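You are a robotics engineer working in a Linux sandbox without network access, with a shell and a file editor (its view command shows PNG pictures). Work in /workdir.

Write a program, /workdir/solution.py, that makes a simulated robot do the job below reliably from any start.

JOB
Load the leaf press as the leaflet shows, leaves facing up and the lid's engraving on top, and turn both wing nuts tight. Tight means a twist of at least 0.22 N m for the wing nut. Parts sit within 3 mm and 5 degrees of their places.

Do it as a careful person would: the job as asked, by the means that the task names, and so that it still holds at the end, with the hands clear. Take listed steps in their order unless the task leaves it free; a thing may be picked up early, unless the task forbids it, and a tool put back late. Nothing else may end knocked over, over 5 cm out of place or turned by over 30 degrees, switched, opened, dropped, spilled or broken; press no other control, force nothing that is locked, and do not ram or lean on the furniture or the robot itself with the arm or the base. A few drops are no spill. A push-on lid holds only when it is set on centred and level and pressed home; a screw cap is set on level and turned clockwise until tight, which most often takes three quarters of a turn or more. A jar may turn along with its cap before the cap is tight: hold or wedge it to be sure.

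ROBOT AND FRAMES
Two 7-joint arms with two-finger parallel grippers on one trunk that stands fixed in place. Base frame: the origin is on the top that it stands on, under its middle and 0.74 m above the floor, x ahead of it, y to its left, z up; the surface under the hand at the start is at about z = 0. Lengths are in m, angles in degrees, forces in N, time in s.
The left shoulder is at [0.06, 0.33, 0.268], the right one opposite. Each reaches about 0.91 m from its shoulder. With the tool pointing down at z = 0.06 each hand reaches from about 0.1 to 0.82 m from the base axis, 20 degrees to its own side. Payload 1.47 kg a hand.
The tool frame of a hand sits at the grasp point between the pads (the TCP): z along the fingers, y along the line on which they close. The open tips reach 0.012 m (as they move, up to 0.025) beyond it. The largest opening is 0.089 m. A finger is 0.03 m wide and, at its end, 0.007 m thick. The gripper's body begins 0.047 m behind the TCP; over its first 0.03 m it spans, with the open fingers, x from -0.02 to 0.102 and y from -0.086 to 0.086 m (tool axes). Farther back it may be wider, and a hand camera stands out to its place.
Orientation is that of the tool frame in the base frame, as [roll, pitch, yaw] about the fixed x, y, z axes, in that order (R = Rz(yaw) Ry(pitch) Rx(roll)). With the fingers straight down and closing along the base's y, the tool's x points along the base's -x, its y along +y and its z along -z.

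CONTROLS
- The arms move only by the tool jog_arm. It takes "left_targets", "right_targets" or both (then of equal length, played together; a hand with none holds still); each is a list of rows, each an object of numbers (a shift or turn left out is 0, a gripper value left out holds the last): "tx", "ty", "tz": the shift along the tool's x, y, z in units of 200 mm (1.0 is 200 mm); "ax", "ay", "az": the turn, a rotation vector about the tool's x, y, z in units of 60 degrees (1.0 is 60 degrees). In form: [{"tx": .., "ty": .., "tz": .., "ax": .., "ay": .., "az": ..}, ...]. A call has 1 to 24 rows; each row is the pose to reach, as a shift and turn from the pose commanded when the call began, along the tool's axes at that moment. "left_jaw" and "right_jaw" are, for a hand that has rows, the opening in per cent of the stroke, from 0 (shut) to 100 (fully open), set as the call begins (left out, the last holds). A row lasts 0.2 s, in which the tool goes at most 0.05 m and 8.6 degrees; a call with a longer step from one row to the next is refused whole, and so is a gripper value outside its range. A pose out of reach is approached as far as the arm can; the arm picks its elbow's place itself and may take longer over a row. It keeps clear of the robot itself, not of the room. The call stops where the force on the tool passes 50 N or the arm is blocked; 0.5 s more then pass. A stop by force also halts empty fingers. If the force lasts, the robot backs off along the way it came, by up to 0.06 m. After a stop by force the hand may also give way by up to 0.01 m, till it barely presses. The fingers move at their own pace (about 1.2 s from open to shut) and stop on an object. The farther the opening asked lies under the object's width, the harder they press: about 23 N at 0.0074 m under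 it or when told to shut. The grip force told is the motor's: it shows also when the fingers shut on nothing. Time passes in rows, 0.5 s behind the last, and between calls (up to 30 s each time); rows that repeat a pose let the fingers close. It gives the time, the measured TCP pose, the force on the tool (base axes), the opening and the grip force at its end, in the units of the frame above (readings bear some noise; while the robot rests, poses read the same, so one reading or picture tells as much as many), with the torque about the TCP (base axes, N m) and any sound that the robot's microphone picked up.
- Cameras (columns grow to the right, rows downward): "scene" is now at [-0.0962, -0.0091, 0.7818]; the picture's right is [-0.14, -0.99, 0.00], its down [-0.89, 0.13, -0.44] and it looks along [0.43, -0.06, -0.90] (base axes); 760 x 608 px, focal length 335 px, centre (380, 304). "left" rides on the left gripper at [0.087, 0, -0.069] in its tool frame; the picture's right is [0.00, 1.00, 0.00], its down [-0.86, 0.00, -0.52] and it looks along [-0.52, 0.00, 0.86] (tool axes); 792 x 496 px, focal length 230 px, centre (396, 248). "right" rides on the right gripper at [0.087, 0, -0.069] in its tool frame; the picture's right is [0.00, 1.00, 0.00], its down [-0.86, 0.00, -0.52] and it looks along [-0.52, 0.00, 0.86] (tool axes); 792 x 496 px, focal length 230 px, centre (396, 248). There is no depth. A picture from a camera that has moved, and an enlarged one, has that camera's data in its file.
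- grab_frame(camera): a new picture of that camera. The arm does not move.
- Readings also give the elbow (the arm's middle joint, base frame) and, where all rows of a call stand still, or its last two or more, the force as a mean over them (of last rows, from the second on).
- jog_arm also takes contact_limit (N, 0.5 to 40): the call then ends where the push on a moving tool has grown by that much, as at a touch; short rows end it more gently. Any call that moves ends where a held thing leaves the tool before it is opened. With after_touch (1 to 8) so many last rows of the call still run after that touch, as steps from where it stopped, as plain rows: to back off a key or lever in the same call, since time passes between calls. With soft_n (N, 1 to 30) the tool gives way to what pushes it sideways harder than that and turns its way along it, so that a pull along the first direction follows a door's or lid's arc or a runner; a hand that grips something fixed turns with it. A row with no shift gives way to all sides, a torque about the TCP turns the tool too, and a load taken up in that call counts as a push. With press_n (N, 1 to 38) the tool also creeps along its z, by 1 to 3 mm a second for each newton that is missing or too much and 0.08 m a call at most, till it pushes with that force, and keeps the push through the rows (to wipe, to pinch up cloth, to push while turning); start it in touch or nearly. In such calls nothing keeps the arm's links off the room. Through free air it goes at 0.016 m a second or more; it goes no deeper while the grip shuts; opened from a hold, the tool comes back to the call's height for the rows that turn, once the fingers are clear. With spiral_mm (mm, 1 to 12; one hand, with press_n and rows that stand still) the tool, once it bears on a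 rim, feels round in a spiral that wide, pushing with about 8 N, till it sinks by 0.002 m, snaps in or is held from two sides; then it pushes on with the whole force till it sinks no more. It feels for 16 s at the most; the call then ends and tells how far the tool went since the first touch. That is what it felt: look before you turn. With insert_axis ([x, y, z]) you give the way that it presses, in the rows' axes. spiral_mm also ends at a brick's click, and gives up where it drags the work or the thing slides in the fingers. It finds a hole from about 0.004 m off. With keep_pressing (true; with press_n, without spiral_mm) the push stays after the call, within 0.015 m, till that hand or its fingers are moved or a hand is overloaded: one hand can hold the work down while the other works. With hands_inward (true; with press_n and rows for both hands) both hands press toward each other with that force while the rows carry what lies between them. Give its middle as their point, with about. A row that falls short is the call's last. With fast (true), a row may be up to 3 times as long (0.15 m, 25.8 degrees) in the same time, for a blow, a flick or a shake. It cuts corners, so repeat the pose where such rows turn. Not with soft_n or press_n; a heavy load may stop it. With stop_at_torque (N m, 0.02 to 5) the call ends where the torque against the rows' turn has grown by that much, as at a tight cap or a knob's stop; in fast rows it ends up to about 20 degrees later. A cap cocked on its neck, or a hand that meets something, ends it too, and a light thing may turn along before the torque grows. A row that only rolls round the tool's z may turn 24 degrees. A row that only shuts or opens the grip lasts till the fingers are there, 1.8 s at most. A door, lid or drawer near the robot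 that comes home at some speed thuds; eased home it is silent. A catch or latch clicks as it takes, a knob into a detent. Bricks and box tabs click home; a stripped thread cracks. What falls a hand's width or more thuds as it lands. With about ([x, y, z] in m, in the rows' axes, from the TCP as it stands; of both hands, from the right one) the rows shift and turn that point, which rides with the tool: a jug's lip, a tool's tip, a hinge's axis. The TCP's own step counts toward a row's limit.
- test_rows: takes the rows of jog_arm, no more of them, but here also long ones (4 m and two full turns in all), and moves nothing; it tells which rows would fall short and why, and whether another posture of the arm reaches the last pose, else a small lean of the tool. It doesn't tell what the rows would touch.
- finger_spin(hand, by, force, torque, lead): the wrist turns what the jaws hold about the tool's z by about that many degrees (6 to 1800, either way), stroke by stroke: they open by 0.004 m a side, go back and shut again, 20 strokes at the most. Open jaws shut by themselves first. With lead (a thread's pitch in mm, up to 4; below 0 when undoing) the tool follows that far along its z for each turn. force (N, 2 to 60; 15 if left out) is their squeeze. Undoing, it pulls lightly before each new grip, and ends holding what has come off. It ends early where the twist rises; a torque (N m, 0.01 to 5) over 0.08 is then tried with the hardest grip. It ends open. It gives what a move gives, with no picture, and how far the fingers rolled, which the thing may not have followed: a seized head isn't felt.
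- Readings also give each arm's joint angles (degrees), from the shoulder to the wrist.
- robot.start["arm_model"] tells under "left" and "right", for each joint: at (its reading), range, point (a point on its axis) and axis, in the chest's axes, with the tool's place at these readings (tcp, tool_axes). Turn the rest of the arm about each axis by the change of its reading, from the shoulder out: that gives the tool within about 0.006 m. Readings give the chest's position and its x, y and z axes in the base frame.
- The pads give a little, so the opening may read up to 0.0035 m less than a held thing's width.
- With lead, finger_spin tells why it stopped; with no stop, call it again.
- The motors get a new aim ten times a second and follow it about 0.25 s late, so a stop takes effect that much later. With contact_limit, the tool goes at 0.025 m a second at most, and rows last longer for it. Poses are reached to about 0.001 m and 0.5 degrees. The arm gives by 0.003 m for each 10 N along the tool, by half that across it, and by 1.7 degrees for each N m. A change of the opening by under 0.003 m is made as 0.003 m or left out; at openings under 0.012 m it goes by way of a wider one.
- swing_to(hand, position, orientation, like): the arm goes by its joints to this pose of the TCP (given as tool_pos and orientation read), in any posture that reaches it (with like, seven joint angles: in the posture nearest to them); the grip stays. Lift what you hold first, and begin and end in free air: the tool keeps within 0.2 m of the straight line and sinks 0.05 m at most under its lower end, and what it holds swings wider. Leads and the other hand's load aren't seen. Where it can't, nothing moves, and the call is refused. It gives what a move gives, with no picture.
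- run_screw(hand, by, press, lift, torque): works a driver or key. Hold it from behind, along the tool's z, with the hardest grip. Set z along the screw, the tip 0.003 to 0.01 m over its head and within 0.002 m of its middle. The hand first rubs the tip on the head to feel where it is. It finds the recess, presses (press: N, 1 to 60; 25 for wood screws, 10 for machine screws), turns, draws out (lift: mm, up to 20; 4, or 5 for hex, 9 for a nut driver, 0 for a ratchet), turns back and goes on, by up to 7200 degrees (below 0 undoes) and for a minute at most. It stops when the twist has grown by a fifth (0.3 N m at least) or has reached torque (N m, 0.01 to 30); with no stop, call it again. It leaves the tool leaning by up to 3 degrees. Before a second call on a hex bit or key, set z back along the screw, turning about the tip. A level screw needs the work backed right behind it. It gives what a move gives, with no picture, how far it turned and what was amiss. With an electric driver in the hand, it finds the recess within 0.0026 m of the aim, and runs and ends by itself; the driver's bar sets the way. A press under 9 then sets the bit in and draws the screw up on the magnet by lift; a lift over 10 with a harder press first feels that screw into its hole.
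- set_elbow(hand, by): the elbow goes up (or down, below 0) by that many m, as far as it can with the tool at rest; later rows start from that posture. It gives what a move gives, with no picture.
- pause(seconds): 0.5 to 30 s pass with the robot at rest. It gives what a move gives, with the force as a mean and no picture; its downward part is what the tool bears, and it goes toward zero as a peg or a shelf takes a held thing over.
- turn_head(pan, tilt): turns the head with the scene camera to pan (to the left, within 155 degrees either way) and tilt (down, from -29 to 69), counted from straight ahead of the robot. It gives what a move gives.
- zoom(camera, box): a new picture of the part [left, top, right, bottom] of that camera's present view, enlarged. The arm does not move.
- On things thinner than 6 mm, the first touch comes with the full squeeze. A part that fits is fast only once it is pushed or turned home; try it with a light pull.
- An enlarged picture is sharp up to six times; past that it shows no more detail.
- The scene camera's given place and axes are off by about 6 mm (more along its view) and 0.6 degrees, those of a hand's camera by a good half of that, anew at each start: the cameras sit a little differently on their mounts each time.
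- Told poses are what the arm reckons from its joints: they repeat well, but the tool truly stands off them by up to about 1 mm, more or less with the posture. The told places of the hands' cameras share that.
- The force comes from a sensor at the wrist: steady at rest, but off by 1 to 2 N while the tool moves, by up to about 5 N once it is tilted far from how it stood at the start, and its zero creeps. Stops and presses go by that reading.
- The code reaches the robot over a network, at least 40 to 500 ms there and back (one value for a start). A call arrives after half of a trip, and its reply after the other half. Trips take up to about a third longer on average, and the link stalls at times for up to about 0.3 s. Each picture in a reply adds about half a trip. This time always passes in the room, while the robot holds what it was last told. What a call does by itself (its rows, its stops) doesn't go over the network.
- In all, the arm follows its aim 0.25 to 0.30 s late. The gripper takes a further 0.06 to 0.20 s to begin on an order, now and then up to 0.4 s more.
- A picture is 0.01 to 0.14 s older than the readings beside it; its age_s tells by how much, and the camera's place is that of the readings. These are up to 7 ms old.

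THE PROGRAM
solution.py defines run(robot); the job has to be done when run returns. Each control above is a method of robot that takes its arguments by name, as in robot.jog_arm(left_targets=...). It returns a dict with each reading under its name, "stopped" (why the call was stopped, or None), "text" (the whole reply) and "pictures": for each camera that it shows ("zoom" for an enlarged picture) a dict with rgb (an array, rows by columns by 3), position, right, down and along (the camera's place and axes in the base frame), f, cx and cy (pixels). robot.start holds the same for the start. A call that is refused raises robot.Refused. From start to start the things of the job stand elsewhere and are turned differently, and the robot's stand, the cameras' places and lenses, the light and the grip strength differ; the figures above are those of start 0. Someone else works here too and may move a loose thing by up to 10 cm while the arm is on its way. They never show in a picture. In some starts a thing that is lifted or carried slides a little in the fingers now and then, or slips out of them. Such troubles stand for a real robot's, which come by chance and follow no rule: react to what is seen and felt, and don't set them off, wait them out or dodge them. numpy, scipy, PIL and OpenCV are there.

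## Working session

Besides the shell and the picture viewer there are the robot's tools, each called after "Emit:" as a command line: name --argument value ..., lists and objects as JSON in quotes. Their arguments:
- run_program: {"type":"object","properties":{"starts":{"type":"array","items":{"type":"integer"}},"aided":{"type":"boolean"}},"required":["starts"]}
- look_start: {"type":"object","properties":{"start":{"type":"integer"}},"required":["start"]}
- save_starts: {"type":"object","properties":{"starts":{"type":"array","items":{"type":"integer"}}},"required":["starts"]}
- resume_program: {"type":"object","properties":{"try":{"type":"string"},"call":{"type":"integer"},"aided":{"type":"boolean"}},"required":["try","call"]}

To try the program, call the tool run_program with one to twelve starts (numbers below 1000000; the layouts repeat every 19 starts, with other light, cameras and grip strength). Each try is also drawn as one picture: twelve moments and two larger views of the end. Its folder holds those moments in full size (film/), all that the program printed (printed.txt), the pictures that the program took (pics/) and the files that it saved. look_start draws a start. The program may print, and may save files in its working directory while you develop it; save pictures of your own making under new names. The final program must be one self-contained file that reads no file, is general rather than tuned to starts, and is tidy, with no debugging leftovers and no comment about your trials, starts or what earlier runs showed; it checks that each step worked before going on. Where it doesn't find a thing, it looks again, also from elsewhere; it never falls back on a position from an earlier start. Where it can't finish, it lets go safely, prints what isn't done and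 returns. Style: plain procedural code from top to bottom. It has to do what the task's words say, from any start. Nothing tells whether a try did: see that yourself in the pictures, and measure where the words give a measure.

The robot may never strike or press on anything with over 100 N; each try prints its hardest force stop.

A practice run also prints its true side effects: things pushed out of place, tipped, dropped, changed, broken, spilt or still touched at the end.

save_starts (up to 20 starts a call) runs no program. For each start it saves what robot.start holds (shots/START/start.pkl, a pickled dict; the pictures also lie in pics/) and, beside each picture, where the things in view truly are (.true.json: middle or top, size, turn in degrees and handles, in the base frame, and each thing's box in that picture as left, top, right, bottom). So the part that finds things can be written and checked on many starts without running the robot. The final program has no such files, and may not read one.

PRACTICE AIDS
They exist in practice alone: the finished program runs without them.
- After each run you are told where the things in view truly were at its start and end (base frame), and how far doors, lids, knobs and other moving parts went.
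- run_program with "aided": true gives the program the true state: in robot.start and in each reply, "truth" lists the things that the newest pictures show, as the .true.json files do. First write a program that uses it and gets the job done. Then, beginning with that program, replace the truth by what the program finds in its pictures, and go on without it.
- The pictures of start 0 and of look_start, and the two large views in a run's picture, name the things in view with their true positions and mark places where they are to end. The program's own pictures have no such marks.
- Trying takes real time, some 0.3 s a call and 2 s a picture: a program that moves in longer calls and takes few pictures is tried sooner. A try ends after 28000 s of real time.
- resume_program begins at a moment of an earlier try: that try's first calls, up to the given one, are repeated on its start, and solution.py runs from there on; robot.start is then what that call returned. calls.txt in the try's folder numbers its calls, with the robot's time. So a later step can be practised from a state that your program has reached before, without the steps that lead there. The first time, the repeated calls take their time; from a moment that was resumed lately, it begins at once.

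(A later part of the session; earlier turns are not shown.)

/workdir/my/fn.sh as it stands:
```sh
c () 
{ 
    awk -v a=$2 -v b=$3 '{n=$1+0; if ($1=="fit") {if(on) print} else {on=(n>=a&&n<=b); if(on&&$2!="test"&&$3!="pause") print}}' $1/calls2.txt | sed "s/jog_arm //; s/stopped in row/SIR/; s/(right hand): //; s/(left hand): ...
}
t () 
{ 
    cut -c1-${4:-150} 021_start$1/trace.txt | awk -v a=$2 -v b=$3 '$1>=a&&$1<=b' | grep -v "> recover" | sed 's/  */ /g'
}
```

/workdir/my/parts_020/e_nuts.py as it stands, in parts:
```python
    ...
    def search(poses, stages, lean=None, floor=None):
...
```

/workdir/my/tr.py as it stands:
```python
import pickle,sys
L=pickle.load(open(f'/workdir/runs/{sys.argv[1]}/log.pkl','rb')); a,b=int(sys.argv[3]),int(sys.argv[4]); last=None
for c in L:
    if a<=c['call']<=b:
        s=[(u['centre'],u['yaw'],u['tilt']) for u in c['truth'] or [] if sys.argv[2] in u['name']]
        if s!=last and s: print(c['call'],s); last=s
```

Emit:
run_program --starts '[1,2,5,8,9,12,13,14,15,16,17,18]' --aided true

```text
start 1: the program ran to its end; ended at 291 s after 206 calls; force stops 0; side effects: none; picture: runs/025_start1/film.png
truly, at the start (base frame, m): press base middle [0.322, -0.189, 0.041], turned -90.0 degrees; felt pad middle [0.408, 0.024, 0.024], turned -90.0 degrees; red leaf blotter middle [0.313, -0.401, 0.024], turned -90.0 degrees; yellow leaf blotter middle [0.212, 0.022, 0.024], turned -90.0 degrees; green leaf blotter middle [0.411, -0.4, 0.024], turned -90.0 degrees; felt pad middle [0.215, -0.402, 0.024], turned -90.0 degrees; press lid middle [0.31, 0.023, 0.027], turned -90.0 degrees; steel washer middle [0.216, -0.164, 0.02], turned -90.0 degrees; steel washer middle [0.217, -0.216, 0.02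], turned -90.0 degrees; wing nut middle [0.395, -0.166, 0.016], turned 127.0 degrees; wing nut middle [0.181, -0.278, 0.016], turned -25.0 degrees; leaf press leaflet middle [0.589, -0.23, 0.133], turned -88.0 degrees; letter n block middle [0.4, 0.168, 0.021], turned -84.0 degrees; teal project board middle [0.312, -0.189, 0.011], turned -90.0 degrees; letter y block middle [0.325, 0.168, 0.021], turned -84.0 degrees; letter o block middle [0.4, 0.23, 0.021], turned -95.0 degrees
truly, at the end (base frame, m): press base middle [0.322, -0.189, 0.041], turned -90.0 degrees; felt pad middle [0.408, 0.024, 0.024], turned -90.0 degrees; red leaf blotter middle [0.313, -0.401, 0.024], turned -90.0 degrees; yellow leaf blotter middle [0.212, 0.022, 0.024], turned -90.0 degrees; green leaf blotter middle [0.411, -0.4, 0.024], turned -90.0 degrees; felt pad middle [0.215, -0.402, 0.024], turned -90.0 degrees; press lid middle [0.31, 0.023, 0.027], turned -90.0 degrees; steel washer middle [0.216, -0.164, 0.02], turned -90.0 degrees; steel washer middle [0.217, -0.216, 0.02], turned -90.0 degrees; wing nut middle [0.397, -0.164, 0.015], turned 127.0 degrees; wing nut middle [0.424, -0.109, 0.019], turned -25.0 degrees; letter a block middle [0.325, 0.49, 0.021], turned -90.0 degrees; iron chase middle [0.335, 0.36, 0.023], turned -90.0 degrees; thumb nut middle [0.25, 0.49, 0.017], turned 90.0 degrees; locking bar middle [0.207, 0.36, 0.023], turned 0.0 degrees; laundry tub middle [0.282, -0.97, 0.043], turned -90.0 degrees
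DONE

start 2: the program ran to its end; ended at 103 s after 69 calls; force stops 0; side effects: none; picture: runs/025_start2/film.png
truly, at the start (base frame, m): press base middle [0.117, -0.138, 0.032], turned 80.0 degrees; felt pad middle [0.423, 0.137, 0.024], turned -90.0 degrees; red leaf blotter middle [0.325, -0.287, 0.024], turned -90.0 degrees; yellow leaf blotter middle [0.227, 0.137, 0.024], turned -90.0 degrees; green leaf blotter middle [0.423, -0.287, 0.024], turned -90.0 degrees; felt pad middle [0.227, -0.287, 0.024], turned -90.0 degrees; press lid middle [0.325, 0.137, 0.027], turned -90.0 degrees; steel washer middle [0.23, -0.049, 0.02], turned -90.0 degrees; steel washer middle [0.23, -0.101, 0.02], turned -90.0 degrees; wing nut middle [0.466, 0.015, 0.016], turned -177.0 degrees; wing nut middle [0.483, -0.061, 0.008], turned 15.0 degrees; leaf press leaflet middle [0.614, -0.075, 0.133], turned -90.0 degrees; teal project board middle [0.325, -0.075, 0.011], turned -90.0 degrees; letter n block middle [0.4, 0.268, 0.021], turned -84.0 degrees; letter y block middle [0.325, 0.268, 0.021], turned -84.0 degrees; letter o block middle [0.4, 0.33, 0.021], turned -95.0 degrees
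truly, at the end (base frame, m): press base middle [0.117, -0.138, 0.032], turned 80.0 degrees; felt pad middle [0.423, 0.137, 0.024], turned -90.0 degrees; red leaf blotter middle [0.325, -0.287, 0.024], turned -90.0 degrees; yellow leaf blotter middle [0.227, 0.137, 0.024], turned -90.0 degrees; green leaf blotter middle [0.423, -0.287, 0.024], turned -90.0 degrees; felt pad middle [0.227, -0.287, 0.024], turned -90.0 degrees; press lid middle [0.325, 0.137, 0.027], turned -90.0 degrees; steel washer middle [0.23, -0.049, 0.02], turned -90.0 degrees; steel washer middle [0.23, -0.101, 0.02], turned -90.0 degrees; wing nut middle [0.466, 0.015, 0.016], turned -177.0 degrees; wing nut middle [0.483, -0.061, 0.008], turned 15.0 degrees; laundry tub middle [0.282, -0.87, 0.043], turned -90.0 degrees; iron chase middle [0.335, 0.46, 0.023], turned -90.0 degrees; green leaf block middle [0.325, 0.33, 0.021], turned -84.0 degrees; locking bar middle [0.207, 0.46, 0.023], turned 0.0 degrees; thumb nut middle [0.25, 0.33, 0.017], turned 90.0 degrees
Trying again: the right arm fell short.
Trying again: can't find the board and its plates with the right camera.
Trying again: can't find the board and its plates with the right camera.
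Trying again: can't find the board and its plates with the right camera.
Trying again: can't find the board and its plates with the right camera.
Trying again: can't find the board and its plates with the right camera.
Stopped can't find the board and its plates with the right camera

start 5: the program ran to its end; ended at 259 s after 166 calls; force stops 0; side effects: none; picture: runs/025_start5/film.png
truly, at the start (base frame, m): press base middle [0.321, -0.209, 0.041], turned -97.0 degrees; felt pad middle [0.435, -0.009, 0.024], turned -97.0 degrees; red leaf blotter middle [0.285, -0.418, 0.024], turned -97.0 degrees; yellow leaf blotter middle [0.241, 0.015, 0.024], turned -97.0 degrees; green leaf blotter middle [0.382, -0.43, 0.024], turned -97.0 degrees; felt pad middle [0.188, -0.406, 0.024], turned -97.0 degrees; press lid middle [0.338, 0.003, 0.027], turned -97.0 degrees; steel washer middle [0.22, -0.17, 0.02], turned -97.0 degrees; steel washer middle [0.214, -0.221, 0.02], turned -97.0 degrees; wing nut middle [0.255, -0.117, 0.016], turned 113.0 degrees; wing nut middle [0.474, -0.167, 0.008], turned -172.0 degrees; leaf press leaflet middle [0.618, -0.196, 0.133], turned -89.0 degrees; teal project board middle [0.312, -0.207, 0.011], turned -97.0 degrees; letter n block middle [0.4, 0.168, 0.021], turned -84.0 degrees; letter y block middle [0.325, 0.168, 0.021], turned -84.0 degrees; letter o block middle [0.4, 0.23, 0.021], turned -95.0 degrees
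truly, at the end (base frame, m): press base middle [0.321, -0.209, 0.041], turned -97.0 degrees; felt pad middle [0.435, -0.009, 0.024], turned -97.0 degrees; red leaf blotter middle [0.285, -0.418, 0.024], turned -97.0 degrees; yellow leaf blotter middle [0.241, 0.015, 0.024], turned -97.0 degrees; green leaf blotter middle [0.382, -0.43, 0.024], turned -97.0 degrees; felt pad middle [0.188, -0.406, 0.024], turned -97.0 degrees; press lid middle [0.338, 0.003, 0.027], turned -97.0 degrees; steel washer middle [0.22, -0.17, 0.02], turned -97.0 degrees; steel washer middle [0.214, -0.221, 0.02], turned -97.0 degrees; wing nut middle [0.258, -0.116, 0.015], turned 113.0 degrees; wing nut middle [0.419, -0.171, 0.016], turned 178.0 degrees; letter a block middle [0.325, 0.49, 0.021], turned -90.0 degrees; iron chase middle [0.335, 0.36, 0.023], turned -90.0 degrees; thumb nut middle [0.25, 0.49, 0.017], turned 90.0 degrees; locking bar middle [0.207, 0.36, 0.023], turned 0.0 degrees; laundry tub middle [0.282, -0.97, 0.043], turned -90.0 degrees
DONE

start 8: the program ran to its end; ended at 247 s after 148 calls; force stops 0; side effects: none; picture: runs/025_start8/film.png
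truly, at the start (base frame, m): press base middle [0.363, -0.124, 0.041], turned -98.0 degrees; felt pad middle [0.405, 0.087, 0.024], turned -86.0 degrees; red leaf blotter middle [0.336, -0.343, 0.024], turned -86.0 degrees; yellow leaf blotter middle [0.21, 0.074, 0.024], turned -86.0 degrees; green leaf blotter middle [0.434, -0.336, 0.024], turned -86.0 degrees; felt pad middle [0.238, -0.349, 0.024], turned -86.0 degrees; press lid middle [0.308, 0.08, 0.027], turned -86.0 degrees; steel washer middle [0.225, -0.112, 0.02], turned -86.0 degrees; steel washer middle [0.229, -0.164, 0.02], turned -86.0 degrees; wing nut middle [0.168, -0.214, 0.01], turned -30.0 degrees; wing nut middle [0.467, -0.165, 0.015], turned -115.0 degrees; leaf press leaflet middle [0.61, -0.067, 0.133], turned -91.0 degrees; teal project board middle [0.322, -0.131, 0.011], turned -86.0 degrees; letter n block middle [0.4, 0.268, 0.021], turned -84.0 degrees; letter y block middle [0.325, 0.268, 0.021], turned -84.0 degrees; letter o block middle [0.4, 0.33, 0.021], turned -95.0 degrees
truly, at the end (base frame, m): press base middle [0.363, -0.124, 0.041], turned -98.0 degrees; felt pad middle [0.405, 0.087, 0.024], turned -86.0 degrees; red leaf blotter middle [0.336, -0.343, 0.024], turned -86.0 degrees; yellow leaf blotter middle [0.21, 0.074, 0.024], turned -86.0 degrees; green leaf blotter middle [0.434, -0.336, 0.024], turned -86.0 degrees; felt pad middle [0.238, -0.349, 0.024], turned -86.0 degrees; press lid middle [0.308, 0.08, 0.027], turned -86.0 degrees; steel washer middle [0.225, -0.112, 0.02], turned -86.0 degrees; steel washer middle [0.229, -0.164, 0.02], turned -86.0 degrees; wing nut middle [0.289, -0.134, 0.016], turned 86.0 degrees; wing nut middle [0.467,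 -0.165, 0.015], turned -115.0 degrees; laundry tub middle [0.282, -0.87, 0.043], turned -90.0 degrees; iron chase middle [0.335, 0.46, 0.023], turned -90.0 degrees; green leaf block middle [0.325, 0.33, 0.021], turned -84.0 degrees; locking bar middle [0.207, 0.46, 0.023], turned 0.0 degrees; thumb nut middle [0.25, 0.33, 0.017], turned 90.0 degrees
DONE

start 9: the program ran to its end; ended at 323 s after 179 calls; force stops 0; side effects: none; picture: runs/025_start9/film.png
truly, at the start (base frame, m): press base middle [0.361, -0.146, 0.041], turned 178.0 degrees; felt pad middle [0.423, 0.087, 0.024], turned -90.0 degrees; red leaf blotter middle [0.325, -0.337, 0.024], turned -90.0 degrees; yellow leaf blotter middle [0.227, 0.087, 0.024], turned -90.0 degrees; green leaf blotter middle [0.423, -0.337, 0.024], turned -90.0 degrees; felt pad middle [0.227, -0.337, 0.024], turned -90.0 degrees; press lid middle [0.325, 0.087, 0.027], turned -90.0 degrees; steel washer middle [0.23, -0.099, 0.02], turned -90.0 degrees; steel washer middle [0.23, -0.151, 0.02], turned -90.0 degrees; wing nut middle [0.151, 0.045, 0.007], turned -4.0 degrees; wing nut middle [0.486, -0.114, 0.007], turned 118.0 degrees; leaf press leaflet middle [0.614, -0.125, 0.133], turned -90.0 degrees; teal project board middle [0.325, -0.125, 0.011], turned -90.0 degrees; letter n block middle [0.4, 0.218, 0.021], turned -84.0 degrees; letter y block middle [0.325, 0.218, 0.021], turned -84.0 degrees
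truly, at the end (base frame, m): press base middle [0.346, -0.123, 0.041], turned -90.0 degrees; felt pad middle [0.423, 0.087, 0.024], turned -90.0 degrees; red leaf blotter middle [0.325, -0.337, 0.024], turned -90.0 degrees; yellow leaf blotter middle [0.227, 0.087, 0.024], turned -90.0 degrees; green leaf blotter middle [0.423, -0.337, 0.024], turned -90.0 degrees; felt pad middle [0.227, -0.337, 0.024], turned -90.0 degrees; press lid middle [0.325, 0.087, 0.027], turned -90.0 degrees; steel washer middle [0.23, -0.099, 0.02], turned -90.0 degrees; steel washer middle [0.23, -0.151, 0.02], turned -90.0 degrees; wing nut middle [0.151, 0.043, 0.006], turned -4.0 degrees; wing nut middle [0.435, -0.119, 0.016], turned 32.0 degrees; laundry tub middle [0.282, -0.92, 0.043], turned -90.0 degrees; iron chase middle [0.335, 0.41, 0.023], turned -90.0 degrees; locking bar middle [0.207, 0.41, 0.023], turned 0.0 degrees; blue project board middle [0.325, 0.41, 0.005], turned -90.0 degrees; letter a block middle [0.325, 0.54, 0.021], turned -90.0 degrees
DONE

start 12: the program ran to its end; ended at 310 s after 168 calls; force stops 0; side effects: none; picture: runs/025_start12/film.png
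truly, at the start (base frame, m): press base middle [0.404, -0.135, 0.041], turned -22.0 degrees; felt pad middle [0.433, 0.115, 0.024], turned -90.0 degrees; red leaf blotter middle [0.333, -0.309, 0.024], turned -90.0 degrees; yellow leaf blotter middle [0.237, 0.116, 0.024], turned -90.0 degrees; green leaf blotter middle [0.431, -0.309, 0.024], turned -90.0 degrees; felt pad middle [0.235, -0.308, 0.024], turned -90.0 degrees; press lid middle [0.335, 0.115, 0.027], turned -90.0 degrees; steel washer middle [0.239, -0.07, 0.02], turned -90.0 degrees; steel washer middle [0.239, -0.122, 0.02], turned -90.0 degrees; wing nut middle [0.148, -0.063, 0.007], turned 174.0 degrees; wing nut middle [0.139, -0.161, 0.007], turned -35.0 degrees; leaf press leaflet middle [0.613, -0.12, 0.133], turned -90.0 degrees; teal project board middle [0.334, -0.097, 0.011], turned -90.0 degrees; letter n block middle [0.4, 0.268, 0.021], turned -84.0 degrees; letter y block middle [0.325, 0.268, 0.021], turned -84.0 degrees
truly, at the end (base frame, m): press base middle [0.354, -0.096, 0.041], turned 90.0 degrees; felt pad middle [0.433, 0.115, 0.024], turned -90.0 degrees; red leaf blotter middle [0.333, -0.309, 0.024], turned -90.0 degrees; yellow leaf blotter middle [0.237, 0.116, 0.024], turned -90.0 degrees; green leaf blotter middle [0.431, -0.309, 0.024], turned -90.0 degrees; felt pad middle [0.235, -0.308, 0.024], turned -90.0 degrees; press lid middle [0.335, 0.115, 0.027], turned -90.0 degrees; steel washer middle [0.239, -0.07, 0.02], turned -90.0 degrees; steel washer middle [0.239, -0.122, 0.02], turned -90.0 degrees; wing nut middle [0.161, 0.002, 0.006], turned 114.0 degrees; wing nut middle [0.138, -0.162, 0.006], turned -35.0 degrees; laundry tub middle [0.282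, -0.87, 0.043], turned -90.0 degrees; iron chase middle [0.335, 0.46, 0.023], turned -90.0 degrees; green leaf block middle [0.325, 0.33, 0.021], turned -84.0 degrees; locking bar middle [0.207, 0.46, 0.023], turned 0.0 degrees; thumb nut middle [0.25, 0.33, 0.017], turned 90.0 degrees
DONE

start 13: the program ran to its end; ended at 435 s after 531 calls; force stops 0; side effects: none; picture: runs/025_start13/film.png
truly, at the start (base frame, m): press base middle [0.401, -0.124, 0.041], turned 46.0 degrees; felt pad middle [0.431, 0.098, 0.024], turned -90.0 degrees; red leaf blotter middle [0.335, -0.326, 0.024], turned -90.0 degrees; yellow leaf blotter middle [0.235, 0.097, 0.024], turned -90.0 degrees; green leaf blotter middle [0.433, -0.326, 0.024], turned -90.0 degrees; felt pad middle [0.237, -0.327, 0.024], turned -90.0 degrees; press lid middle [0.333, 0.098, 0.027], turned -90.0 degrees; steel washer middle [0.239, -0.089, 0.02], turned -90.0 degrees; steel washer middle [0.239, -0.141, 0.02], turned -90.0 degrees; wing nut middle [0.154, -0.022, 0.007], turned 114.0 degrees; wing nut middle [0.152, -0.272, 0.007], turned -108.0 degrees; leaf press leaflet middle [0.613, -0.044, 0.133], turned -88.0 degrees; teal project board middle [0.334, -0.114, 0.011], turned -90.0 degrees; letter n block middle [0.4, 0.268, 0.021], turned -84.0 degrees; letter y block middle [0.325, 0.268, 0.021], turned -84.0 degrees
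truly, at the end (base frame, m): press base middle [0.355, -0.113, 0.041], turned 91.0 degrees; felt pad middle [0.431, 0.098, 0.024], turned -90.0 degrees; red leaf blotter middle [0.335, -0.326, 0.024], turned -90.0 degrees; yellow leaf blotter middle [0.235, 0.097, 0.024], turned -90.0 degrees; green leaf blotter middle [0.433, -0.326, 0.024], turned -90.0 degrees; felt pad middle [0.237, -0.327, 0.024], turned -90.0 degrees; press lid middle [0.333, 0.098, 0.027], turned -90.0 degrees; steel washer middle [0.239, -0.089, 0.02], turned -90.0 degrees; steel washer middle [0.239, -0.141, 0.02], turned -90.0 degrees; wing nut middle [0.154, -0.022, 0.007], turned 114.0 degrees; wing nut middle [0.152, -0.272, 0.007], turned -108.0 degrees; laundry tub middle [0.282, -0.87, 0.043], turned -90.0 degrees; iron chase middle [0.335, 0.46, 0.023], turned -90.0 degrees; green leaf block middle [0.325, 0.33, 0.021], turned -84.0 degrees; locking bar middle [0.207, 0.46, 0.023], turned 0.0 degrees; thumb nut middle [0.25, 0.33, 0.017], turned 90.0 degrees
Trying again: neither hand can get at a wing nut.
Trying again: neither hand can get at a wing nut.
Trying again: neither hand can get at a wing nut.
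Trying again: neither hand can get at a wing nut.
Trying again: neither hand can get at a wing nut.
Trying again: neither hand can get at a wing nut.
Stopped neither hand can get at a wing nut

start 14: the program ran to its end; ended at 458 s after 327 calls; force stops 0; side effects: none; picture: runs/025_start14/film.png
truly, at the start (base frame, m): press base middle [0.339, -0.107, 0.041], turned -90.0 degrees; felt pad middle [0.425, 0.106, 0.024], turned -90.0 degrees; red leaf blotter middle [0.33, -0.319, 0.024], turned -90.0 degrees; yellow leaf blotter middle [0.229, 0.104, 0.024], turned -90.0 degrees; green leaf blotter middle [0.428, -0.318, 0.024], turned -90.0 degrees; felt pad middle [0.232, -0.32, 0.024], turned -90.0 degrees; press lid middle [0.327, 0.105, 0.027], turned -90.0 degrees; steel washer middle [0.234, -0.082, 0.02], turned -90.0 degrees; steel washer middle [0.234, -0.134, 0.02], turned -90.0 degrees; wing nut middle [0.465, -0.164, 0.016], turned 49.0 degrees; wing nut middle [0.171, -0.306, 0.008], turned -69.0 degrees; leaf press leaflet middle [0.614, -0.075, 0.133], turned -90.0 degrees; teal project board middle [0.329, -0.107, 0.011], turned -90.0 degrees; letter n block middle [0.4, 0.268, 0.021], turned -84.0 degrees
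truly, at the end (base frame, m): press base middle [0.339, -0.107, 0.041], turned -90.0 degrees; felt pad middle [0.425, 0.106, 0.024], turned -90.0 degrees; red leaf blotter middle [0.33, -0.319, 0.024], turned -90.0 degrees; yellow leaf blotter middle [0.229, 0.104, 0.024], turned -90.0 degrees; green leaf blotter middle [0.428, -0.318, 0.024], turned -90.0 degrees; felt pad middle [0.232, -0.32, 0.024], turned -90.0 degrees; press lid middle [0.327, 0.105, 0.027], turned -90.0 degrees; steel washer middle [0.234, -0.082, 0.02], turned -90.0 degrees; steel washer middle [0.234, -0.134, 0.02], turned -90.0 degrees; wing nut middle [0.427, -0.106, 0.016], turned 31.0 degrees; wing nut middle [0.171, -0.306, 0.008], turned -69.0 degrees; laundry tub middle [0.282, -0.87, 0.043], turned -90.0 degrees; iron chase middle [0.335, 0.46, 0.023], turned -90.0 degrees; green leaf block middle [0.325, 0.33, 0.021], turned -84.0 degrees; locking bar middle [0.207, 0.46, 0.023], turned 0.0 degrees; thumb nut middle [0.25, 0.33, 0.017], turned 90.0 degrees
Trying again: neither hand can get at a wing nut.
Trying again: neither hand can get at a wing nut.
Trying again: neither hand can get at a wing nut.
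Trying again: neither hand can get at a wing nut.
Trying again: neither hand can get at a wing nut.
Trying again: neither hand can get at a wing nut.
Stopped neither hand can get at a wing nut

start 15: the program ran to its end; ended at 325 s after 190 calls; force stops 0; side effects: none; picture: runs/025_start15/film.png
truly, at the start (base frame, m): press base middle [0.376, -0.162, 0.041], turned -172.0 degrees; felt pad middle [0.437, 0.09, 0.024], turned -96.0 degrees; red leaf blotter middle [0.293, -0.32, 0.024], turned -96.0 degrees; yellow leaf blotter middle [0.242, 0.112, 0.024], turned -96.0 degrees; green leaf blotter middle [0.39, -0.331, 0.024], turned -96.0 degrees; felt pad middle [0.196, -0.309, 0.024], turned -96.0 degrees; press lid middle [0.34, 0.101, 0.027], turned -96.0 degrees; steel washer middle [0.225, -0.073, 0.02], turned -96.0 degrees; steel washer middle [0.219, -0.125, 0.02], turned -96.0 degrees; wing nut middle [0.375, -0.015, 0.016], turned -20.0 degrees; wing nut middle [0.365, -0.049, 0.016], turned 178.0 degrees; leaf press leaflet middle [0.62, -0.091, 0.133], turned -89.0 degrees; teal project board middle [0.316, -0.109, 0.011], turned -96.0 degrees; letter n block middle [0.4, 0.268, 0.021], turned -84.0 degrees; letter y block middle [0.325, 0.268, 0.021], turned -84.0 degrees
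truly, at the end (base frame, m): press base middle [0.297, -0.105, 0.041], turned -96.0 degrees; felt pad middle [0.437, 0.09, 0.024], turned -96.0 degrees; red leaf blotter middle [0.293, -0.32, 0.024], turned -96.0 degrees; yellow leaf blotter middle [0.242, 0.112, 0.024], turned -96.0 degrees; green leaf blotter middle [0.39, -0.331, 0.024], turned -96.0 degrees; felt pad middle [0.196, -0.309, 0.024], turned -96.0 degrees; press lid middle [0.34, 0.101, 0.027], turned -96.0 degrees; steel washer middle [0.225, -0.073, 0.02], turned -96.0 degrees; steel washer middle [0.219, -0.125, 0.02], turned -96.0 degrees; wing nut middle [0.374, -0.018, 0.015], turned -20.0 degrees; wing nut middle [0.444, -0.064, 0.015], turned 30.0 degrees; laundry tub middle [0.282, -0.87, 0.043], turned -90.0 degrees; iron chase middle [0.335, 0.46, 0.023], turned -90.0 degrees; green leaf block middle [0.325, 0.33, 0.021], turned -84.0 degrees; locking bar middle [0.207, 0.46, 0.023], turned 0.0 degrees; thumb nut middle [0.25, 0.33, 0.017], turned 90.0 degrees
DONE

start 16: the program ran to its end; ended at 293 s after 172 calls; force stops 0; side effects: none; picture: runs/025_start16/film.png
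truly, at the start (base frame, m): press base middle [0.121, -0.133, 0.032], turned 85.0 degrees; felt pad middle [0.423, 0.137, 0.024], turned -90.0 degrees; red leaf blotter middle [0.325, -0.287, 0.024], turned -90.0 degrees; yellow leaf blotter middle [0.227, 0.137, 0.024], turned -90.0 degrees; green leaf blotter middle [0.423, -0.287, 0.024], turned -90.0 degrees; felt pad middle [0.227, -0.287, 0.024], turned -90.0 degrees; press lid middle [0.325, 0.137, 0.027], turned -90.0 degrees; steel washer middle [0.23, -0.049, 0.02], turned -90.0 degrees; steel washer middle [0.23, -0.101, 0.02], turned -90.0 degrees; wing nut middle [0.491, -0.195, 0.006], turned 70.0 degrees; wing nut middle [0.392, -0.108, 0.016], turned 24.0 degrees; leaf press leaflet middle [0.614, -0.075, 0.133], turned -90.0 degrees; teal project board middle [0.325, -0.075, 0.011], turned -90.0 degrees; letter n block middle [0.4, 0.268, 0.021], turned -84.0 degrees; letter y block middle [0.325, 0.268, 0.021], turned -84.0 degrees
truly, at the end (base frame, m): press base middle [0.326, -0.074, 0.041], turned 90.0 degrees; felt pad middle [0.423, 0.137, 0.024], turned -90.0 degrees; red leaf blotter middle [0.325, -0.287, 0.024], turned -90.0 degrees; yellow leaf blotter middle [0.227, 0.137, 0.024], turned -90.0 degrees; green leaf blotter middle [0.423, -0.287, 0.024], turned -90.0 degrees; felt pad middle [0.207, -0.279, 0.023], turned -120.0 degrees; press lid middle [0.325, 0.137, 0.027], turned -90.0 degrees; steel washer middle [0.23, -0.049, 0.02], turned -90.0 degrees; steel washer middle [0.23, -0.101, 0.02], turned -90.0 degrees; wing nut middle [0.416, -0.033, 0.015], turned 30.0 degrees; wing nut middle [0.394, -0.111, 0.015], turned 24.0 degrees; laundry tub middle [0.282, -0.87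, 0.043], turned -90.0 degrees; iron chase middle [0.335, 0.46, 0.023], turned -90.0 degrees; green leaf block middle [0.325, 0.33, 0.021], turned -84.0 degrees; locking bar middle [0.207, 0.46, 0.023], turned 0.0 degrees; thumb nut middle [0.25, 0.33, 0.017], turned 90.0 degrees
DONE

start 17: the program ran to its end; ended at 312 s after 183 calls; force stops 0; side effects: none; picture: runs/025_start17/film.png
truly, at the start (base frame, m): press base middle [0.4, -0.261, 0.041], turned -45.0 degrees; felt pad middle [0.443, -0.07, 0.024], turned -89.0 degrees; red leaf blotter middle [0.349, -0.495, 0.024], turned -89.0 degrees; yellow leaf blotter middle [0.247, -0.072, 0.024], turned -89.0 degrees; green leaf blotter middle [0.447, -0.494, 0.024], turned -89.0 degrees; felt pad middle [0.251, -0.496, 0.024], turned -89.0 degrees; press lid middle [0.345, -0.071, 0.027], turned -89.0 degrees; steel washer middle [0.252, -0.258, 0.02], turned -89.0 degrees; steel washer middle [0.252, -0.31, 0.02], turned -89.0 degrees; wing nut middle [0.144, -0.451, 0.007], turned 143.0 degrees; wing nut middle [0.143, -0.515, 0.007], turned -31.0 degrees; letter n block middle [0.4, 0.068, 0.021], turned -84.0 degrees; leaf press leaflet middle [0.619, -0.274, 0.133], turned -91.0 degrees; letter y block middle [0.325, 0.068, 0.021], turned -84.0 degrees; letter o block middle [0.4, 0.13, 0.021], turned -95.0 degrees; teal project board middle [0.347, -0.283, 0.011], turned -89.0 degrees
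truly, at the end (base frame, m): press base middle [0.366, -0.282, 0.041], turned 91.0 degrees; felt pad middle [0.443, -0.07, 0.024], turned -89.0 degrees; red leaf blotter middle [0.349, -0.495, 0.024], turned -89.0 degrees; yellow leaf blotter middle [0.247, -0.072, 0.024], turned -89.0 degrees; green leaf blotter middle [0.447, -0.494, 0.024], turned -89.0 degrees; felt pad middle [0.251, -0.496, 0.024], turned -89.0 degrees; press lid middle [0.345, -0.071, 0.027], turned -89.0 degrees; steel washer middle [0.252, -0.258, 0.02], turned -89.0 degrees; steel washer middle [0.252, -0.31, 0.02], turned -89.0 degrees; wing nut middle [0.223, -0.213, 0.016], turned -1.0 degrees; wing nut middle [0.296, -0.253, 0.016], turned 90.0 degrees; letter a block middle [0.325, 0.39, 0.021], turned -90.0 degrees; thumb nut middle [0.25, 0.39, 0.017], turned 90.0 degrees; letter k block middle [0.4, 0.39, 0.021], turned -95.0 degrees; iron chase middle [0.335, 0.26, 0.023], turned -90.0 degrees; locking bar middle [0.207, 0.26, 0.023], turned 0.0 degrees
DONE

start 18: the program ran to its end; ended at 542 s after 391 calls; force stops 0; side effects: none; picture: runs/025_start18/film.png
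truly, at the start (base frame, m): press base middle [0.349, -0.153, 0.041], turned 152.0 degrees; felt pad middle [0.383, 0.034, 0.024], turned -91.0 degrees; red leaf blotter middle [0.277, -0.388, 0.024], turned -91.0 degrees; yellow leaf blotter middle [0.187, 0.037, 0.024], turned -91.0 degrees; green leaf blotter middle [0.375, -0.39, 0.024], turned -91.0 degrees; felt pad middle [0.179, -0.387, 0.024], turned -91.0 degrees; press lid middle [0.285, 0.036, 0.027], turned -91.0 degrees; steel washer middle [0.187, -0.149, 0.02], turned -91.0 degrees; steel washer middle [0.186, -0.201, 0.02], turned -91.0 degrees; wing nut middle [0.309, -0.26, 0.016], turned -66.0 degrees; wing nut middle [0.109, -0.231, 0.007], turned -140.0 degrees; leaf press leaflet middle [0.561, -0.141, 0.133], turned -89.0 degrees; teal project board middle [0.281, -0.176, 0.011], turned -91.0 degrees; letter n block middle [0.35, 0.218, 0.021], turned -84.0 degrees; letter y block middle [0.275, 0.218, 0.021], turned -84.0 degrees; letter h block middle [0.2, 0.218, 0.021], turned -95.0 degrees
truly, at the end (base frame, m): press base middle [0.301, -0.176, 0.041], turned 89.0 degrees; felt pad middle [0.383, 0.034, 0.024], turned -91.0 degrees; red leaf blotter middle [0.277, -0.388, 0.024], turned -91.0 degrees; yellow leaf blotter middle [0.187, 0.037, 0.024], turned -91.0 degrees; green leaf blotter middle [0.375, -0.39, 0.024], turned -91.0 degrees; felt pad middle [0.179, -0.387, 0.024], turned -91.0 degrees; press lid middle [0.285, 0.036, 0.027], turned -91.0 degrees; steel washer middle [0.187, -0.149, 0.02], turned -91.0 degrees; steel washer middle [0.186, -0.201, 0.02], turned -91.0 degrees; wing nut middle [0.206, -0.098, 0.015], turned 30.0 degrees; wing nut middle [0.11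, -0.24, 0.007], turned -162.0 degrees; laundry tub middle [0.232, -0.92, 0.043], turned -90.0 degrees; iron chase middle [0.285, 0.41, 0.023], turned -90.0 degrees; blue project board middle [0.275, 0.41, 0.005], turned -90.0 degrees; letter a block middle [0.275, 0.54, 0.021], turned -90.0 degrees; letter k block middle [0.35, 0.54, 0.021], turned -95.0 degrees
Trying again: the right arm was stopped: stopped in row 4 (right hand): the held thing left the tool; the commanded pose is now the measured one.
Trying again: the fingers missed the nut.
Trying again: neither hand can get at a wing nut.
Trying again: neither hand can get at a wing nut.
Trying again: neither hand can get at a wing nut.
Trying again: neither hand can get at a wing nut.
Trying again: neither hand can get at a wing nut.
Stopped neither hand can get at a wing nut
DEV CAP
```

```bash
cd /workdir/runs; sed -i 's/021_start\$1/${R:-021}_start$1/' ../my/fn.sh; . ../my/fn.sh; R=025; t 2 0 70 | head -12; c 025_start2 24 42 | cut -c1-200; grep test 025_start2/calls2.txt | tail -3 | cut -c1-260; t 16 60 200 | cut -c1-130; t 12 100 200 | cut -c1-130
```

```text
 0 0.0 > prepare left
 26 48.4 = calibrate q 0.74 [ 5.6 -0.3 -0.6] mad 0.20
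 26 48.4 > prepare right
 48 88.5 !! prepare the right arm fell short
 48 88.5 > prepare right
 51 88.5 !! prepare can't find the board and its plates with the right camera
 51 88.5 > prepare right
 54 88.5 !! prepare can't find the board and its plates with the right camera
 54 88.5 > prepare right
 57 88.5 !! prepare can't find the board and its plates with the right camera
 57 88.5 > prepare right
 60 88.5 !! prepare can't find the board and its plates with the right camera
24 47.0 left n17 {} [350.6,66.0,139.3] [-179.6,-0.3,-0.5] F[-0.4,0.2,-0.2] T0.0 o0.0889 g0.0 J[19,-8,23,141,4,47,39]  
27 50.7 left n3 {} [350.4,66.1,150.5] [-179.6,-0.3,-0.5] F[-0.1,-0.1,0.0] T-0.01 o0.0889 g0.2 J[19,-9,23,140,4,49,39]  
28 54.5 left n16 {} [298.7,420.8,338.7] [179.8,0.1,-89.5] F[0.0,-0.1,-0.3] T0.0 o0.0889 g0.1 J[20,-50,-24,134,-18,93,-87]  
29 56.0 swing_to left n0 {} [299.7,419.9,339.7] [-180.0,-0.1,-90.1] F[-0.3,0.0,-0.1] T0.01 o0.0889 g0.1 J[-19,-44,-1,135,-1,89,-110]  
31 60.5 right n19 {'right_jaw': 100} [331.5,-190.1,389.4] [-179.9,0.2,0.0] F[0.3,-0.1,0.2] T0.01 o0.0889 g0.1 J[-61,-62,40,115,39,114,-21]  
   fit [328.3 -68.8   9. ] lean 0.0 sup 0.42
34 64.5 right n8 {} [360.2,-281.1,260.3] [179.7,-0.2,0.0] F[0.3,0.2,0.4] T0.01 o0.0889 g0.0 J[-64,-64,49,138,42,93,-34]  
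37 70.2 right n18 {} [378.9,-181.0,260.5] [179.9,0.1,90.1] F[0.1,0.2,0.2] T-0.01 o0.0889 g0.1 J[-43,-45,52,133,34,81,-97]  
40 77.1 right n24 {} [349.4,-278.8,259.5] [180.0,0.0,-79.7] F[0.4,0.2,0.0] T0.02 o0.0889 g0.0 J[-78,-80,48,138,51,109,34]  
41 81.9 right n21 {} [359.0,-350.2,260.0] [179.6,-0.3,155.3] F[0.0,0.0,0.3] T0.0 o0.0889 g0.0 J[-109,-96,44,134,59,126,134]  
64 test right right hand would fall short: row 1 (row 1: the arm would meet the robot's body; short by 0.01 m and 0.0 degrees; another posture of the arm reaches the last pose)
65 test right right hand would fall short: row 1, 2 (row 1: the arm would meet the robot's body; short by 0.01 m and 0.0 degrees; another posture of the arm reaches the last pose)
66 test right right hand would fall short: row 1 (row 1: the arm would meet the robot's body; short by 0.01 m and 0.0 degrees; another posture of the arm reaches the last pose)
 64 116.6 = find_bolt [-0.36 0. ] s 0.09
 65 116.6 = find_bolt [-0.12 0. ] s 0.21
 65 116.6 = examine ? base [ 121.1 -133.2 15. ] yaw 84.6 lean 0.0 | err [ 0.1 -0.2] yaw -0.4 tilt 0 z [0.0, 0.064]
 65 116.6 = sightings nut [227, -47, 12]:277.11 [227, -100, 12]:272.63 [392, -105, 12]:255.39 [489, -193, 12]:199.78 [399, -265, 1
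 77 131.9 = fit_nut score 170 nut [ 393. -108. 15.6] yaw 23.8 lean 90.0 | err [1. 0.] yaw -0.2 tilt 90 z [0.009, 0.023]
 77 131.9 = examine ? nut [ 393. -108. 15.6] yaw 23.8 lean 90.0 | err [1. 0.] yaw -0.2 tilt 90 z [0.009, 0.023]
 89 146.2 = fit_nut score 124 nut [ 491.1 -194.7 5.3] yaw 70.0 lean 117.0 | err [0.1 0.3] yaw -0.0 tilt 117 z [-0.005, 0.016]
 89 146.2 = examine ? nut [ 491.1 -194.7 5.3] yaw 70.0 lean 117.0 | err [0.1 0.3] yaw -0.0 tilt 117 z [-0.005, 0.016]
 89 146.2 > move_plate base
 94 152.9 = find_bolt [-0.24 -0.24] s 0.09
 95 152.9 = find_bolt [-0.12 0. ] s 0.32
 95 152.9 = examine ? base [ 121.2 -133.3 15. ] yaw 84.7 lean 0.0 | err [ 0.2 -0.3] yaw -0.3 tilt 0 z [0.0, 0.064]
 102 170.6 = pick r base [-0.4 -0. 10.5] yaw -96 lean 0 o 0.054 g 17.0
 103 170.6 = low_carry 0.053
 116 189.1 = find_bolt [ 0. -0.24] s 0.82
 117 189.1 = find_bolt [-0.12 0. ] s 0.79
 117 189.1 = examine r base [326.1 -73.7 24. ] yaw 90.1 lean 0.0 | err [0.1 0.3] yaw 0.1 tilt 0 z [0.009, 0.073]
 117 189.1 NUT nut [ 393. -108. 15.6] yaw 23.8 lean 90.0 | err [-1. -1.] yaw -0.2 tilt 90 z [0.004, 0.027]
 131 213.4 = fit_nut score 166 nut [ 394.8 -106.6 15.3] yaw 24.2 lean 93.8 | err [0.8 0.4] yaw 0.2 tilt 90 z [0.004, 0.027]
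 131 213.4 = examine l nut [ 394.8 -106.6 15.3] yaw 24.2 lean 93.8 | err [0.8 0.4] yaw 0.2 tilt 90 z [0.004, 0.027]
 131 213.4 > tip_over left nut
 137 227.0 = tip_over True
 137 227.0 NUT nut [ 491.1 -194.7 5.3] yaw 70.0 lean 117.0 | err [0.1 0.3] yaw -0.0 tilt 117 z [-0.005, 0.016]
 149 239.0 = fit_nut score 106 nut [ 491.6 -193.9 5.3] yaw 69.9 lean 117.0 | err [0.6 1.1] yaw -0.1 tilt 117 z [-0.005, 0.016]
 149 239.0 = examine l nut [ 491.6 -193.9 5.3] yaw 69.9 lean 117.0 | err [0.6 1.1] yaw -0.1 tilt 117 z [-0.005, 0.016]
 149 239.0 > move_nut nut
 158 265.3 = pick r nut [ 4.6 0. 20.8] yaw -5 lean 0 o 0.0352 g 27.9
 159 265.3 = first_in_reach right cost 0.2 crowd 0.0 of 153
 159 265.3 = low_carry 0.104
 172 293.2 END real 408 cpu 15
 100 178.3 = find_bolt [ 0.36 -0.12] s 0.56
 101 178.3 = find_bolt [-0.24 0. ] s 0.45
 101 178.3 = examine ? base [ 403.6 -134.6 24. ] yaw 158.1 lean 0.0 | err [-0.4 0.4] yaw 0.1 tilt 0 z [0.009, 0.073]
 108 194.1 = pick r base [-0.8 -0. 10.8] yaw -202 lean 0 o 0.054 g 16.5
 109 194.1 = low_carry 0.040
 122 213.5 = find_bolt [ 0. -0.36] s 0.78
 123 213.5 = find_bolt [0. 0.24] s 0.74
 123 213.5 = examine r base [353.8 -96.2 24. ] yaw 89.5 lean 0.0 | err [-0.2 -0.2] yaw -0.5 tilt 0 z [0.009, 0.073]
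 123 213.5 NUT nut [147.9 -63.1 6.6] yaw 173.9 lean 90.0 | err [-0.1 -0.1] yaw -0.1 tilt 90 z [0.0, 0.014]
 138 246.7 = fit_nut score 164 nut [148.3 -63.3 6.6] yaw 174.5 lean 90.0 | err [ 0.3 -0.3] yaw 0.5 tilt 90 z [0.0, 0.014]
 138 246.7 = examine l nut [148.3 -63.3 6.6] yaw 174.5 lean 90.0 | err [ 0.3 -0.3] yaw 0.5 tilt 90 z [0.0, 0.014]
 138 246.7 > tip_over left nut
 145 266.3 = tip_over True
 145 266.3 NUT nut [ 139.8 -160.7 6.6] yaw -36.0 lean 90.0 | err [0.8 0.3] yaw -1.0 tilt 90 z [0.0, 0.014]
 158 283.2 = fit_nut score 165 nut [ 139.8 -160.4 6.6] yaw -35.6 lean 90.0 | err [0.8 0.6] yaw -0.6 tilt 90 z [0.0, 0.014]
 158 283.2 = examine l nut [ 139.8 -160.4 6.6] yaw -35.6 lean 90.0 | err [0.8 0.6] yaw -0.6 tilt 90 z [0.0, 0.014]
 158 283.2 > tip_over left nut
 164 300.2 = tip_over True
 168 310.4 END real 434 cpu 15
```

```bash
cd /workdir/runs; python - <<'E'
import re,glob,numpy as np
for R in('021','025'):
  for h in('left','right'):
    J=[]
    for f in glob.glob(R+'_*/calls2.txt'):
        for l in open(f):
            if f' {h} ' in l and ' J[' in l and 'jog' in l: J.append(eval(re.search(r'J(\[.*?\])',l)[1]))
    J=np.array(J); print(R,h,len(J),'J3 pct',np.percentile(J[:,2],[1,10,50,90,99]),'J2',np.percentile(J[:,1],[1,10,50,90,99]),'J5',np.percentile(J[:,4],[1,10,50,90,99]))
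E
. ../my/fn.sh; c 021_start2 28 45 | cut -c1-160 | grep -v fit | sed 's/F\[.*J/J/'; grep -c set_elbow 0*/calls.txt | grep -v ":0"; cd ../my; python tr.py 025_start16 "felt" 80 130;  python tr.py 025_start12 "wing nut" 130 168
```

```text
021 left 3299 J3 pct [ -8.  19.  47. 121. 151.] J2 [-66.02 -44.     5.    43.    55.  ] J5 [-160.    -38.     -6.     36.     49.02]
021 right 2259 J3 pct [-90.   -47.    42.    71.   106.42] J2 [-99. -71. -42. -13.  25.] J5 [-77.42 -36.    25.    50.    72.  ]
025 left 366 J3 pct [-27.7  -1.   61.5 125.  139. ] J2 [-61.   -50.   -32.5   12.5   49.85] J5 [-49.   -19.5    8.    46.    62.35]
025 right 488 J3 pct [-77.91 -22.6   51.    96.   124.43] J2 [-102.78  -72.    -44.     16.     38.34] J5 [-74.   -30.    33.5   64.    74.26]
28 55.3 left n16 {} [300.0,419.9,339.5] [-180.0,-0.1,-89.8] J[17,-49,-22,134,-17,92,-89]  
29 56.8 swing_to left n0 {} [300.1,419.8,340.1] [-180.0,0.0,-89.8] J[-19,-44,-1,135,-1,89,-109]  
31 60.6 right n16 {'right_jaw': 100} [331.6,-189.8,391.8] [-179.8,0.2,0.1] J[-61,-61,40,115,38,114,-21]  
34 64.8 right n8 {} [360.1,-281.1,260.2] [179.7,-0.2,0.2] J[-64,-64,49,139,42,93,-34]  
37 70.3 right n17 {} [379.0,-181.3,260.3] [180.0,-0.1,89.9] J[-43,-46,52,133,35,81,-97]  
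40 76.8 right n22 {} [370.6,-272.4,260.0] [-180.0,-0.2,-65.1] J[-76,-75,51,135,51,104,24]  
41 81.8 right n22 {} [360.1,-351.4,259.7] [179.8,-0.2,155.2] J[-106,-94,45,135,58,124,136]  
44 85.3 right n7 {} [358.9,-261.4,140.2] [179.9,0.1,155.1] J[-83,-111,61,148,77,123,156]  
014_start2/calls.txt:1
81 [([0.423, 0.137, 0.024], -90.0, 0), ([0.227, -0.287, 0.024], -90.0, 0)]
115 [([0.423, 0.137, 0.024], -90.0, 0), ([0.207, -0.279, 0.024], -120.0, 17)]
130 [([0.148, -0.063, 0.007], 174.0, 90), ([0.139, -0.161, 0.007], -35.0, 90)]
150 [([0.161, 0.002, 0.006], 114.0, 117), ([0.139, -0.161, 0.007], -35.0, 90)]
```

```bash
cd /workdir/runs; grep -B2 -A2 set_elbow 014_start2/calls.txt | cut -c1-200; grep -n -B6 -A6 set_elbow 014_start2/solution.py | tail -30 | cut -c1-200; grep -i -B1 -A2 elbow 014_start2/printed.txt | head -20 | cut -c1-250; . ../my/fn.sh; c 025_start16 100 112 | cut -c1-160 | grep -v fit;  c 025_start12 138 147 | cut -c1-160 | grep -v fit
```

```text
29 23.8 s test_rows
30 23.9 s test_rows
31 24.8 s set_elbow
85-        for i in range(3):
86-            r=robot.grab_frame(camera=h); c=r['pictures'][h]; 
87-            if i==0 and p[2]==.26: print(list(r),r['text'][:300])
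88-            a=rel(c); note(robot.pause(seconds=.5)); st('  pause'); print('     cam',np.round(c['position']*1e3,1),'before',*a,'after',*rel(c))
89-    r=robot.test_rows(left_targets=rows_to(h,[.3,0,.1],down(120),.2,40)); print({k:v for k,v in r.items() if k!='truth'})
90-    r=robot.test_rows(left_targets=rows_to(h,[.08,.3,.1],down(120),.2,40)); print(r['text'])
91:    print(S['left_joint angles'],S['left_elbow']); r=note(robot.set_elbow(hand=h,by=.3)); print(S['left_joint angles'],S['left_elbow']); st('elbow'); print(r['text'][:200])
[25.4, 16.4, 32.4, 122.0, -12.5, 44.7, -24.3] [0.161, 0.251, 0.537]
elbow 24.8 [329.6 -80.   99.7] [-179.9, 0.0, -90.0]
time: 24.8
left_tool_pos: [0.3296, -0.08, 0.0997]
100 166.9 right n3 {cl: 6} [121.0,-133.2,30.9] [180.0,0.0,84.6] F[0.1,-0.3,0.2] T-0.01 o0.0681 g0.1 J[59,-28,24,181,24,28,-26]  
101 168.9 right n6 {cl: 3} [121.4,-132.7,25.5] [180.0,-0.1,84.6] F[0.1,-0.2,0.1] T-0.01 o0.0681 g0.1 J[59,-26,24,181,25,25,-26]  
102 170.6 right n1 {'right_jaw': 57} [121.3,-132.9,25.5] [180.0,-0.1,84.5] F[0.4,0.1,0.1] T-0.04 o0.054 g17.0 J[59,-26,24,181,25,25,-26]  
104 172.3 right n3 {} [121.0,-133.1,52.9] [180.0,-0.1,84.6] F[0.3,-0.2,-1.4] T0.0 o0.054 g16.5 J[59,-37,23,180,23,37,-26]  
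105 174.8 right n9 {} [326.7,-72.5,51.8] [-179.9,-0.3,89.6] F[0.0,-0.3,-1.5] T0.01 o0.054 g16.5 J[33,1,11,150,0,29,-46]  
106 176.0 right n1 {cl: 6} [325.4,-73.0,43.2] [-179.8,0.2,90.1] F[0.2,-0.3,-1.1] T0.0 o0.054 g16.8 J[33,3,11,150,-1,28,-45]  
107 178.9 right n15 {cl: 3} [325.8,-72.7,34.5] [-179.9,0.1,90.1] F[0.1,-0.1,-0.5] T0.0 o0.054 g17.3 J[33,5,11,150,-2,26,-45] SIR 11 force
108 180.1 right n2 {} [325.8,-72.6,35.2] [-179.8,0.2,90.1] F[0.1,-0.2,-1.3] T0.0 o0.054 g16.8 J[33,4,11,150,-2,26,-45]  
109 181.6 right n1 {'right_jaw': 76} [325.9,-73.2,35.4] [179.9,0.2,90.1] F[0.1,-0.2,0.3] T-0.01 o0.0677 g0.0 J[33,4,11,150,-2,26,-44]  
110 183.0 right n3 {} [325.3,-73.3,65.7] [179.9,0.2,90.1] F[0.3,-0.4,-0.2] T0.0 o0.0677 g0.1 J[33,-1,12,149,0,32,-46]  
112 184.8 right n4 {} [325.5,-73.4,129.7] [179.9,0.2,90.1] F[0.2,-0.1,-0.1] T0.0 o0.0677 g0.1 J[33,-11,11,146,3,45,-48]  
140 253.3 left n24 {'left_jaw': 22} [199.9,-68.5,136.9] [179.9,0.2,62.8] F[0.0,-0.4,-0.2] T0.01 o0.0196 g0.2 J[-24,-58,82,130,60,76,90]  
141 255.7 left n8 {'left_jaw': 22} [149.5,-47.2,130.1] [179.9,-0.2,84.5] F[-0.4,-0.3,-0.4] T-0.01 o0.0196 g0.1 J[-12,-60,78,137,61,76,116]  
142 260.2 left n3 {cl: 6} [149.7,-46.6,43.1] [-179.9,0.2,84.5] F[0.2,-0.2,-0.2] T-0.01 o0.0196 g0.0 J[-18,-55,95,140,69,60,114]  
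143 261.3 left n2 {cl: 3} [150.5,-47.6,37.7] [180.0,0.2,84.5] F[0.4,-0.2,0.0] T-0.01 o0.0196 g0.1 J[-19,-55,96,140,70,60,113]  
144 264.6 left n13 {cl: 3} [151.2,-39.3,29.0] [-179.9,0.2,84.5] F[0.2,-0.4,-0.3] T-0.01 o0.0196 g0.0 J[-19,-55,97,142,71,59,112]  
145 266.3 left n5 {} [150.8,-39.2,129.3] [180.0,0.2,84.5] F[0.3,-0.3,-0.4] T-0.01 o0.0196 g0.0 J[-9,-54,78,139,57,70,118]  
147 272.1 left n24 {} [128.1,-85.0,187.7] [-179.9,0.0,-60.1] F[-0.1,0.1,-0.5] T0.0 o0.0196 g0.1 J[3,-24,72,130,26,61,0]  
```

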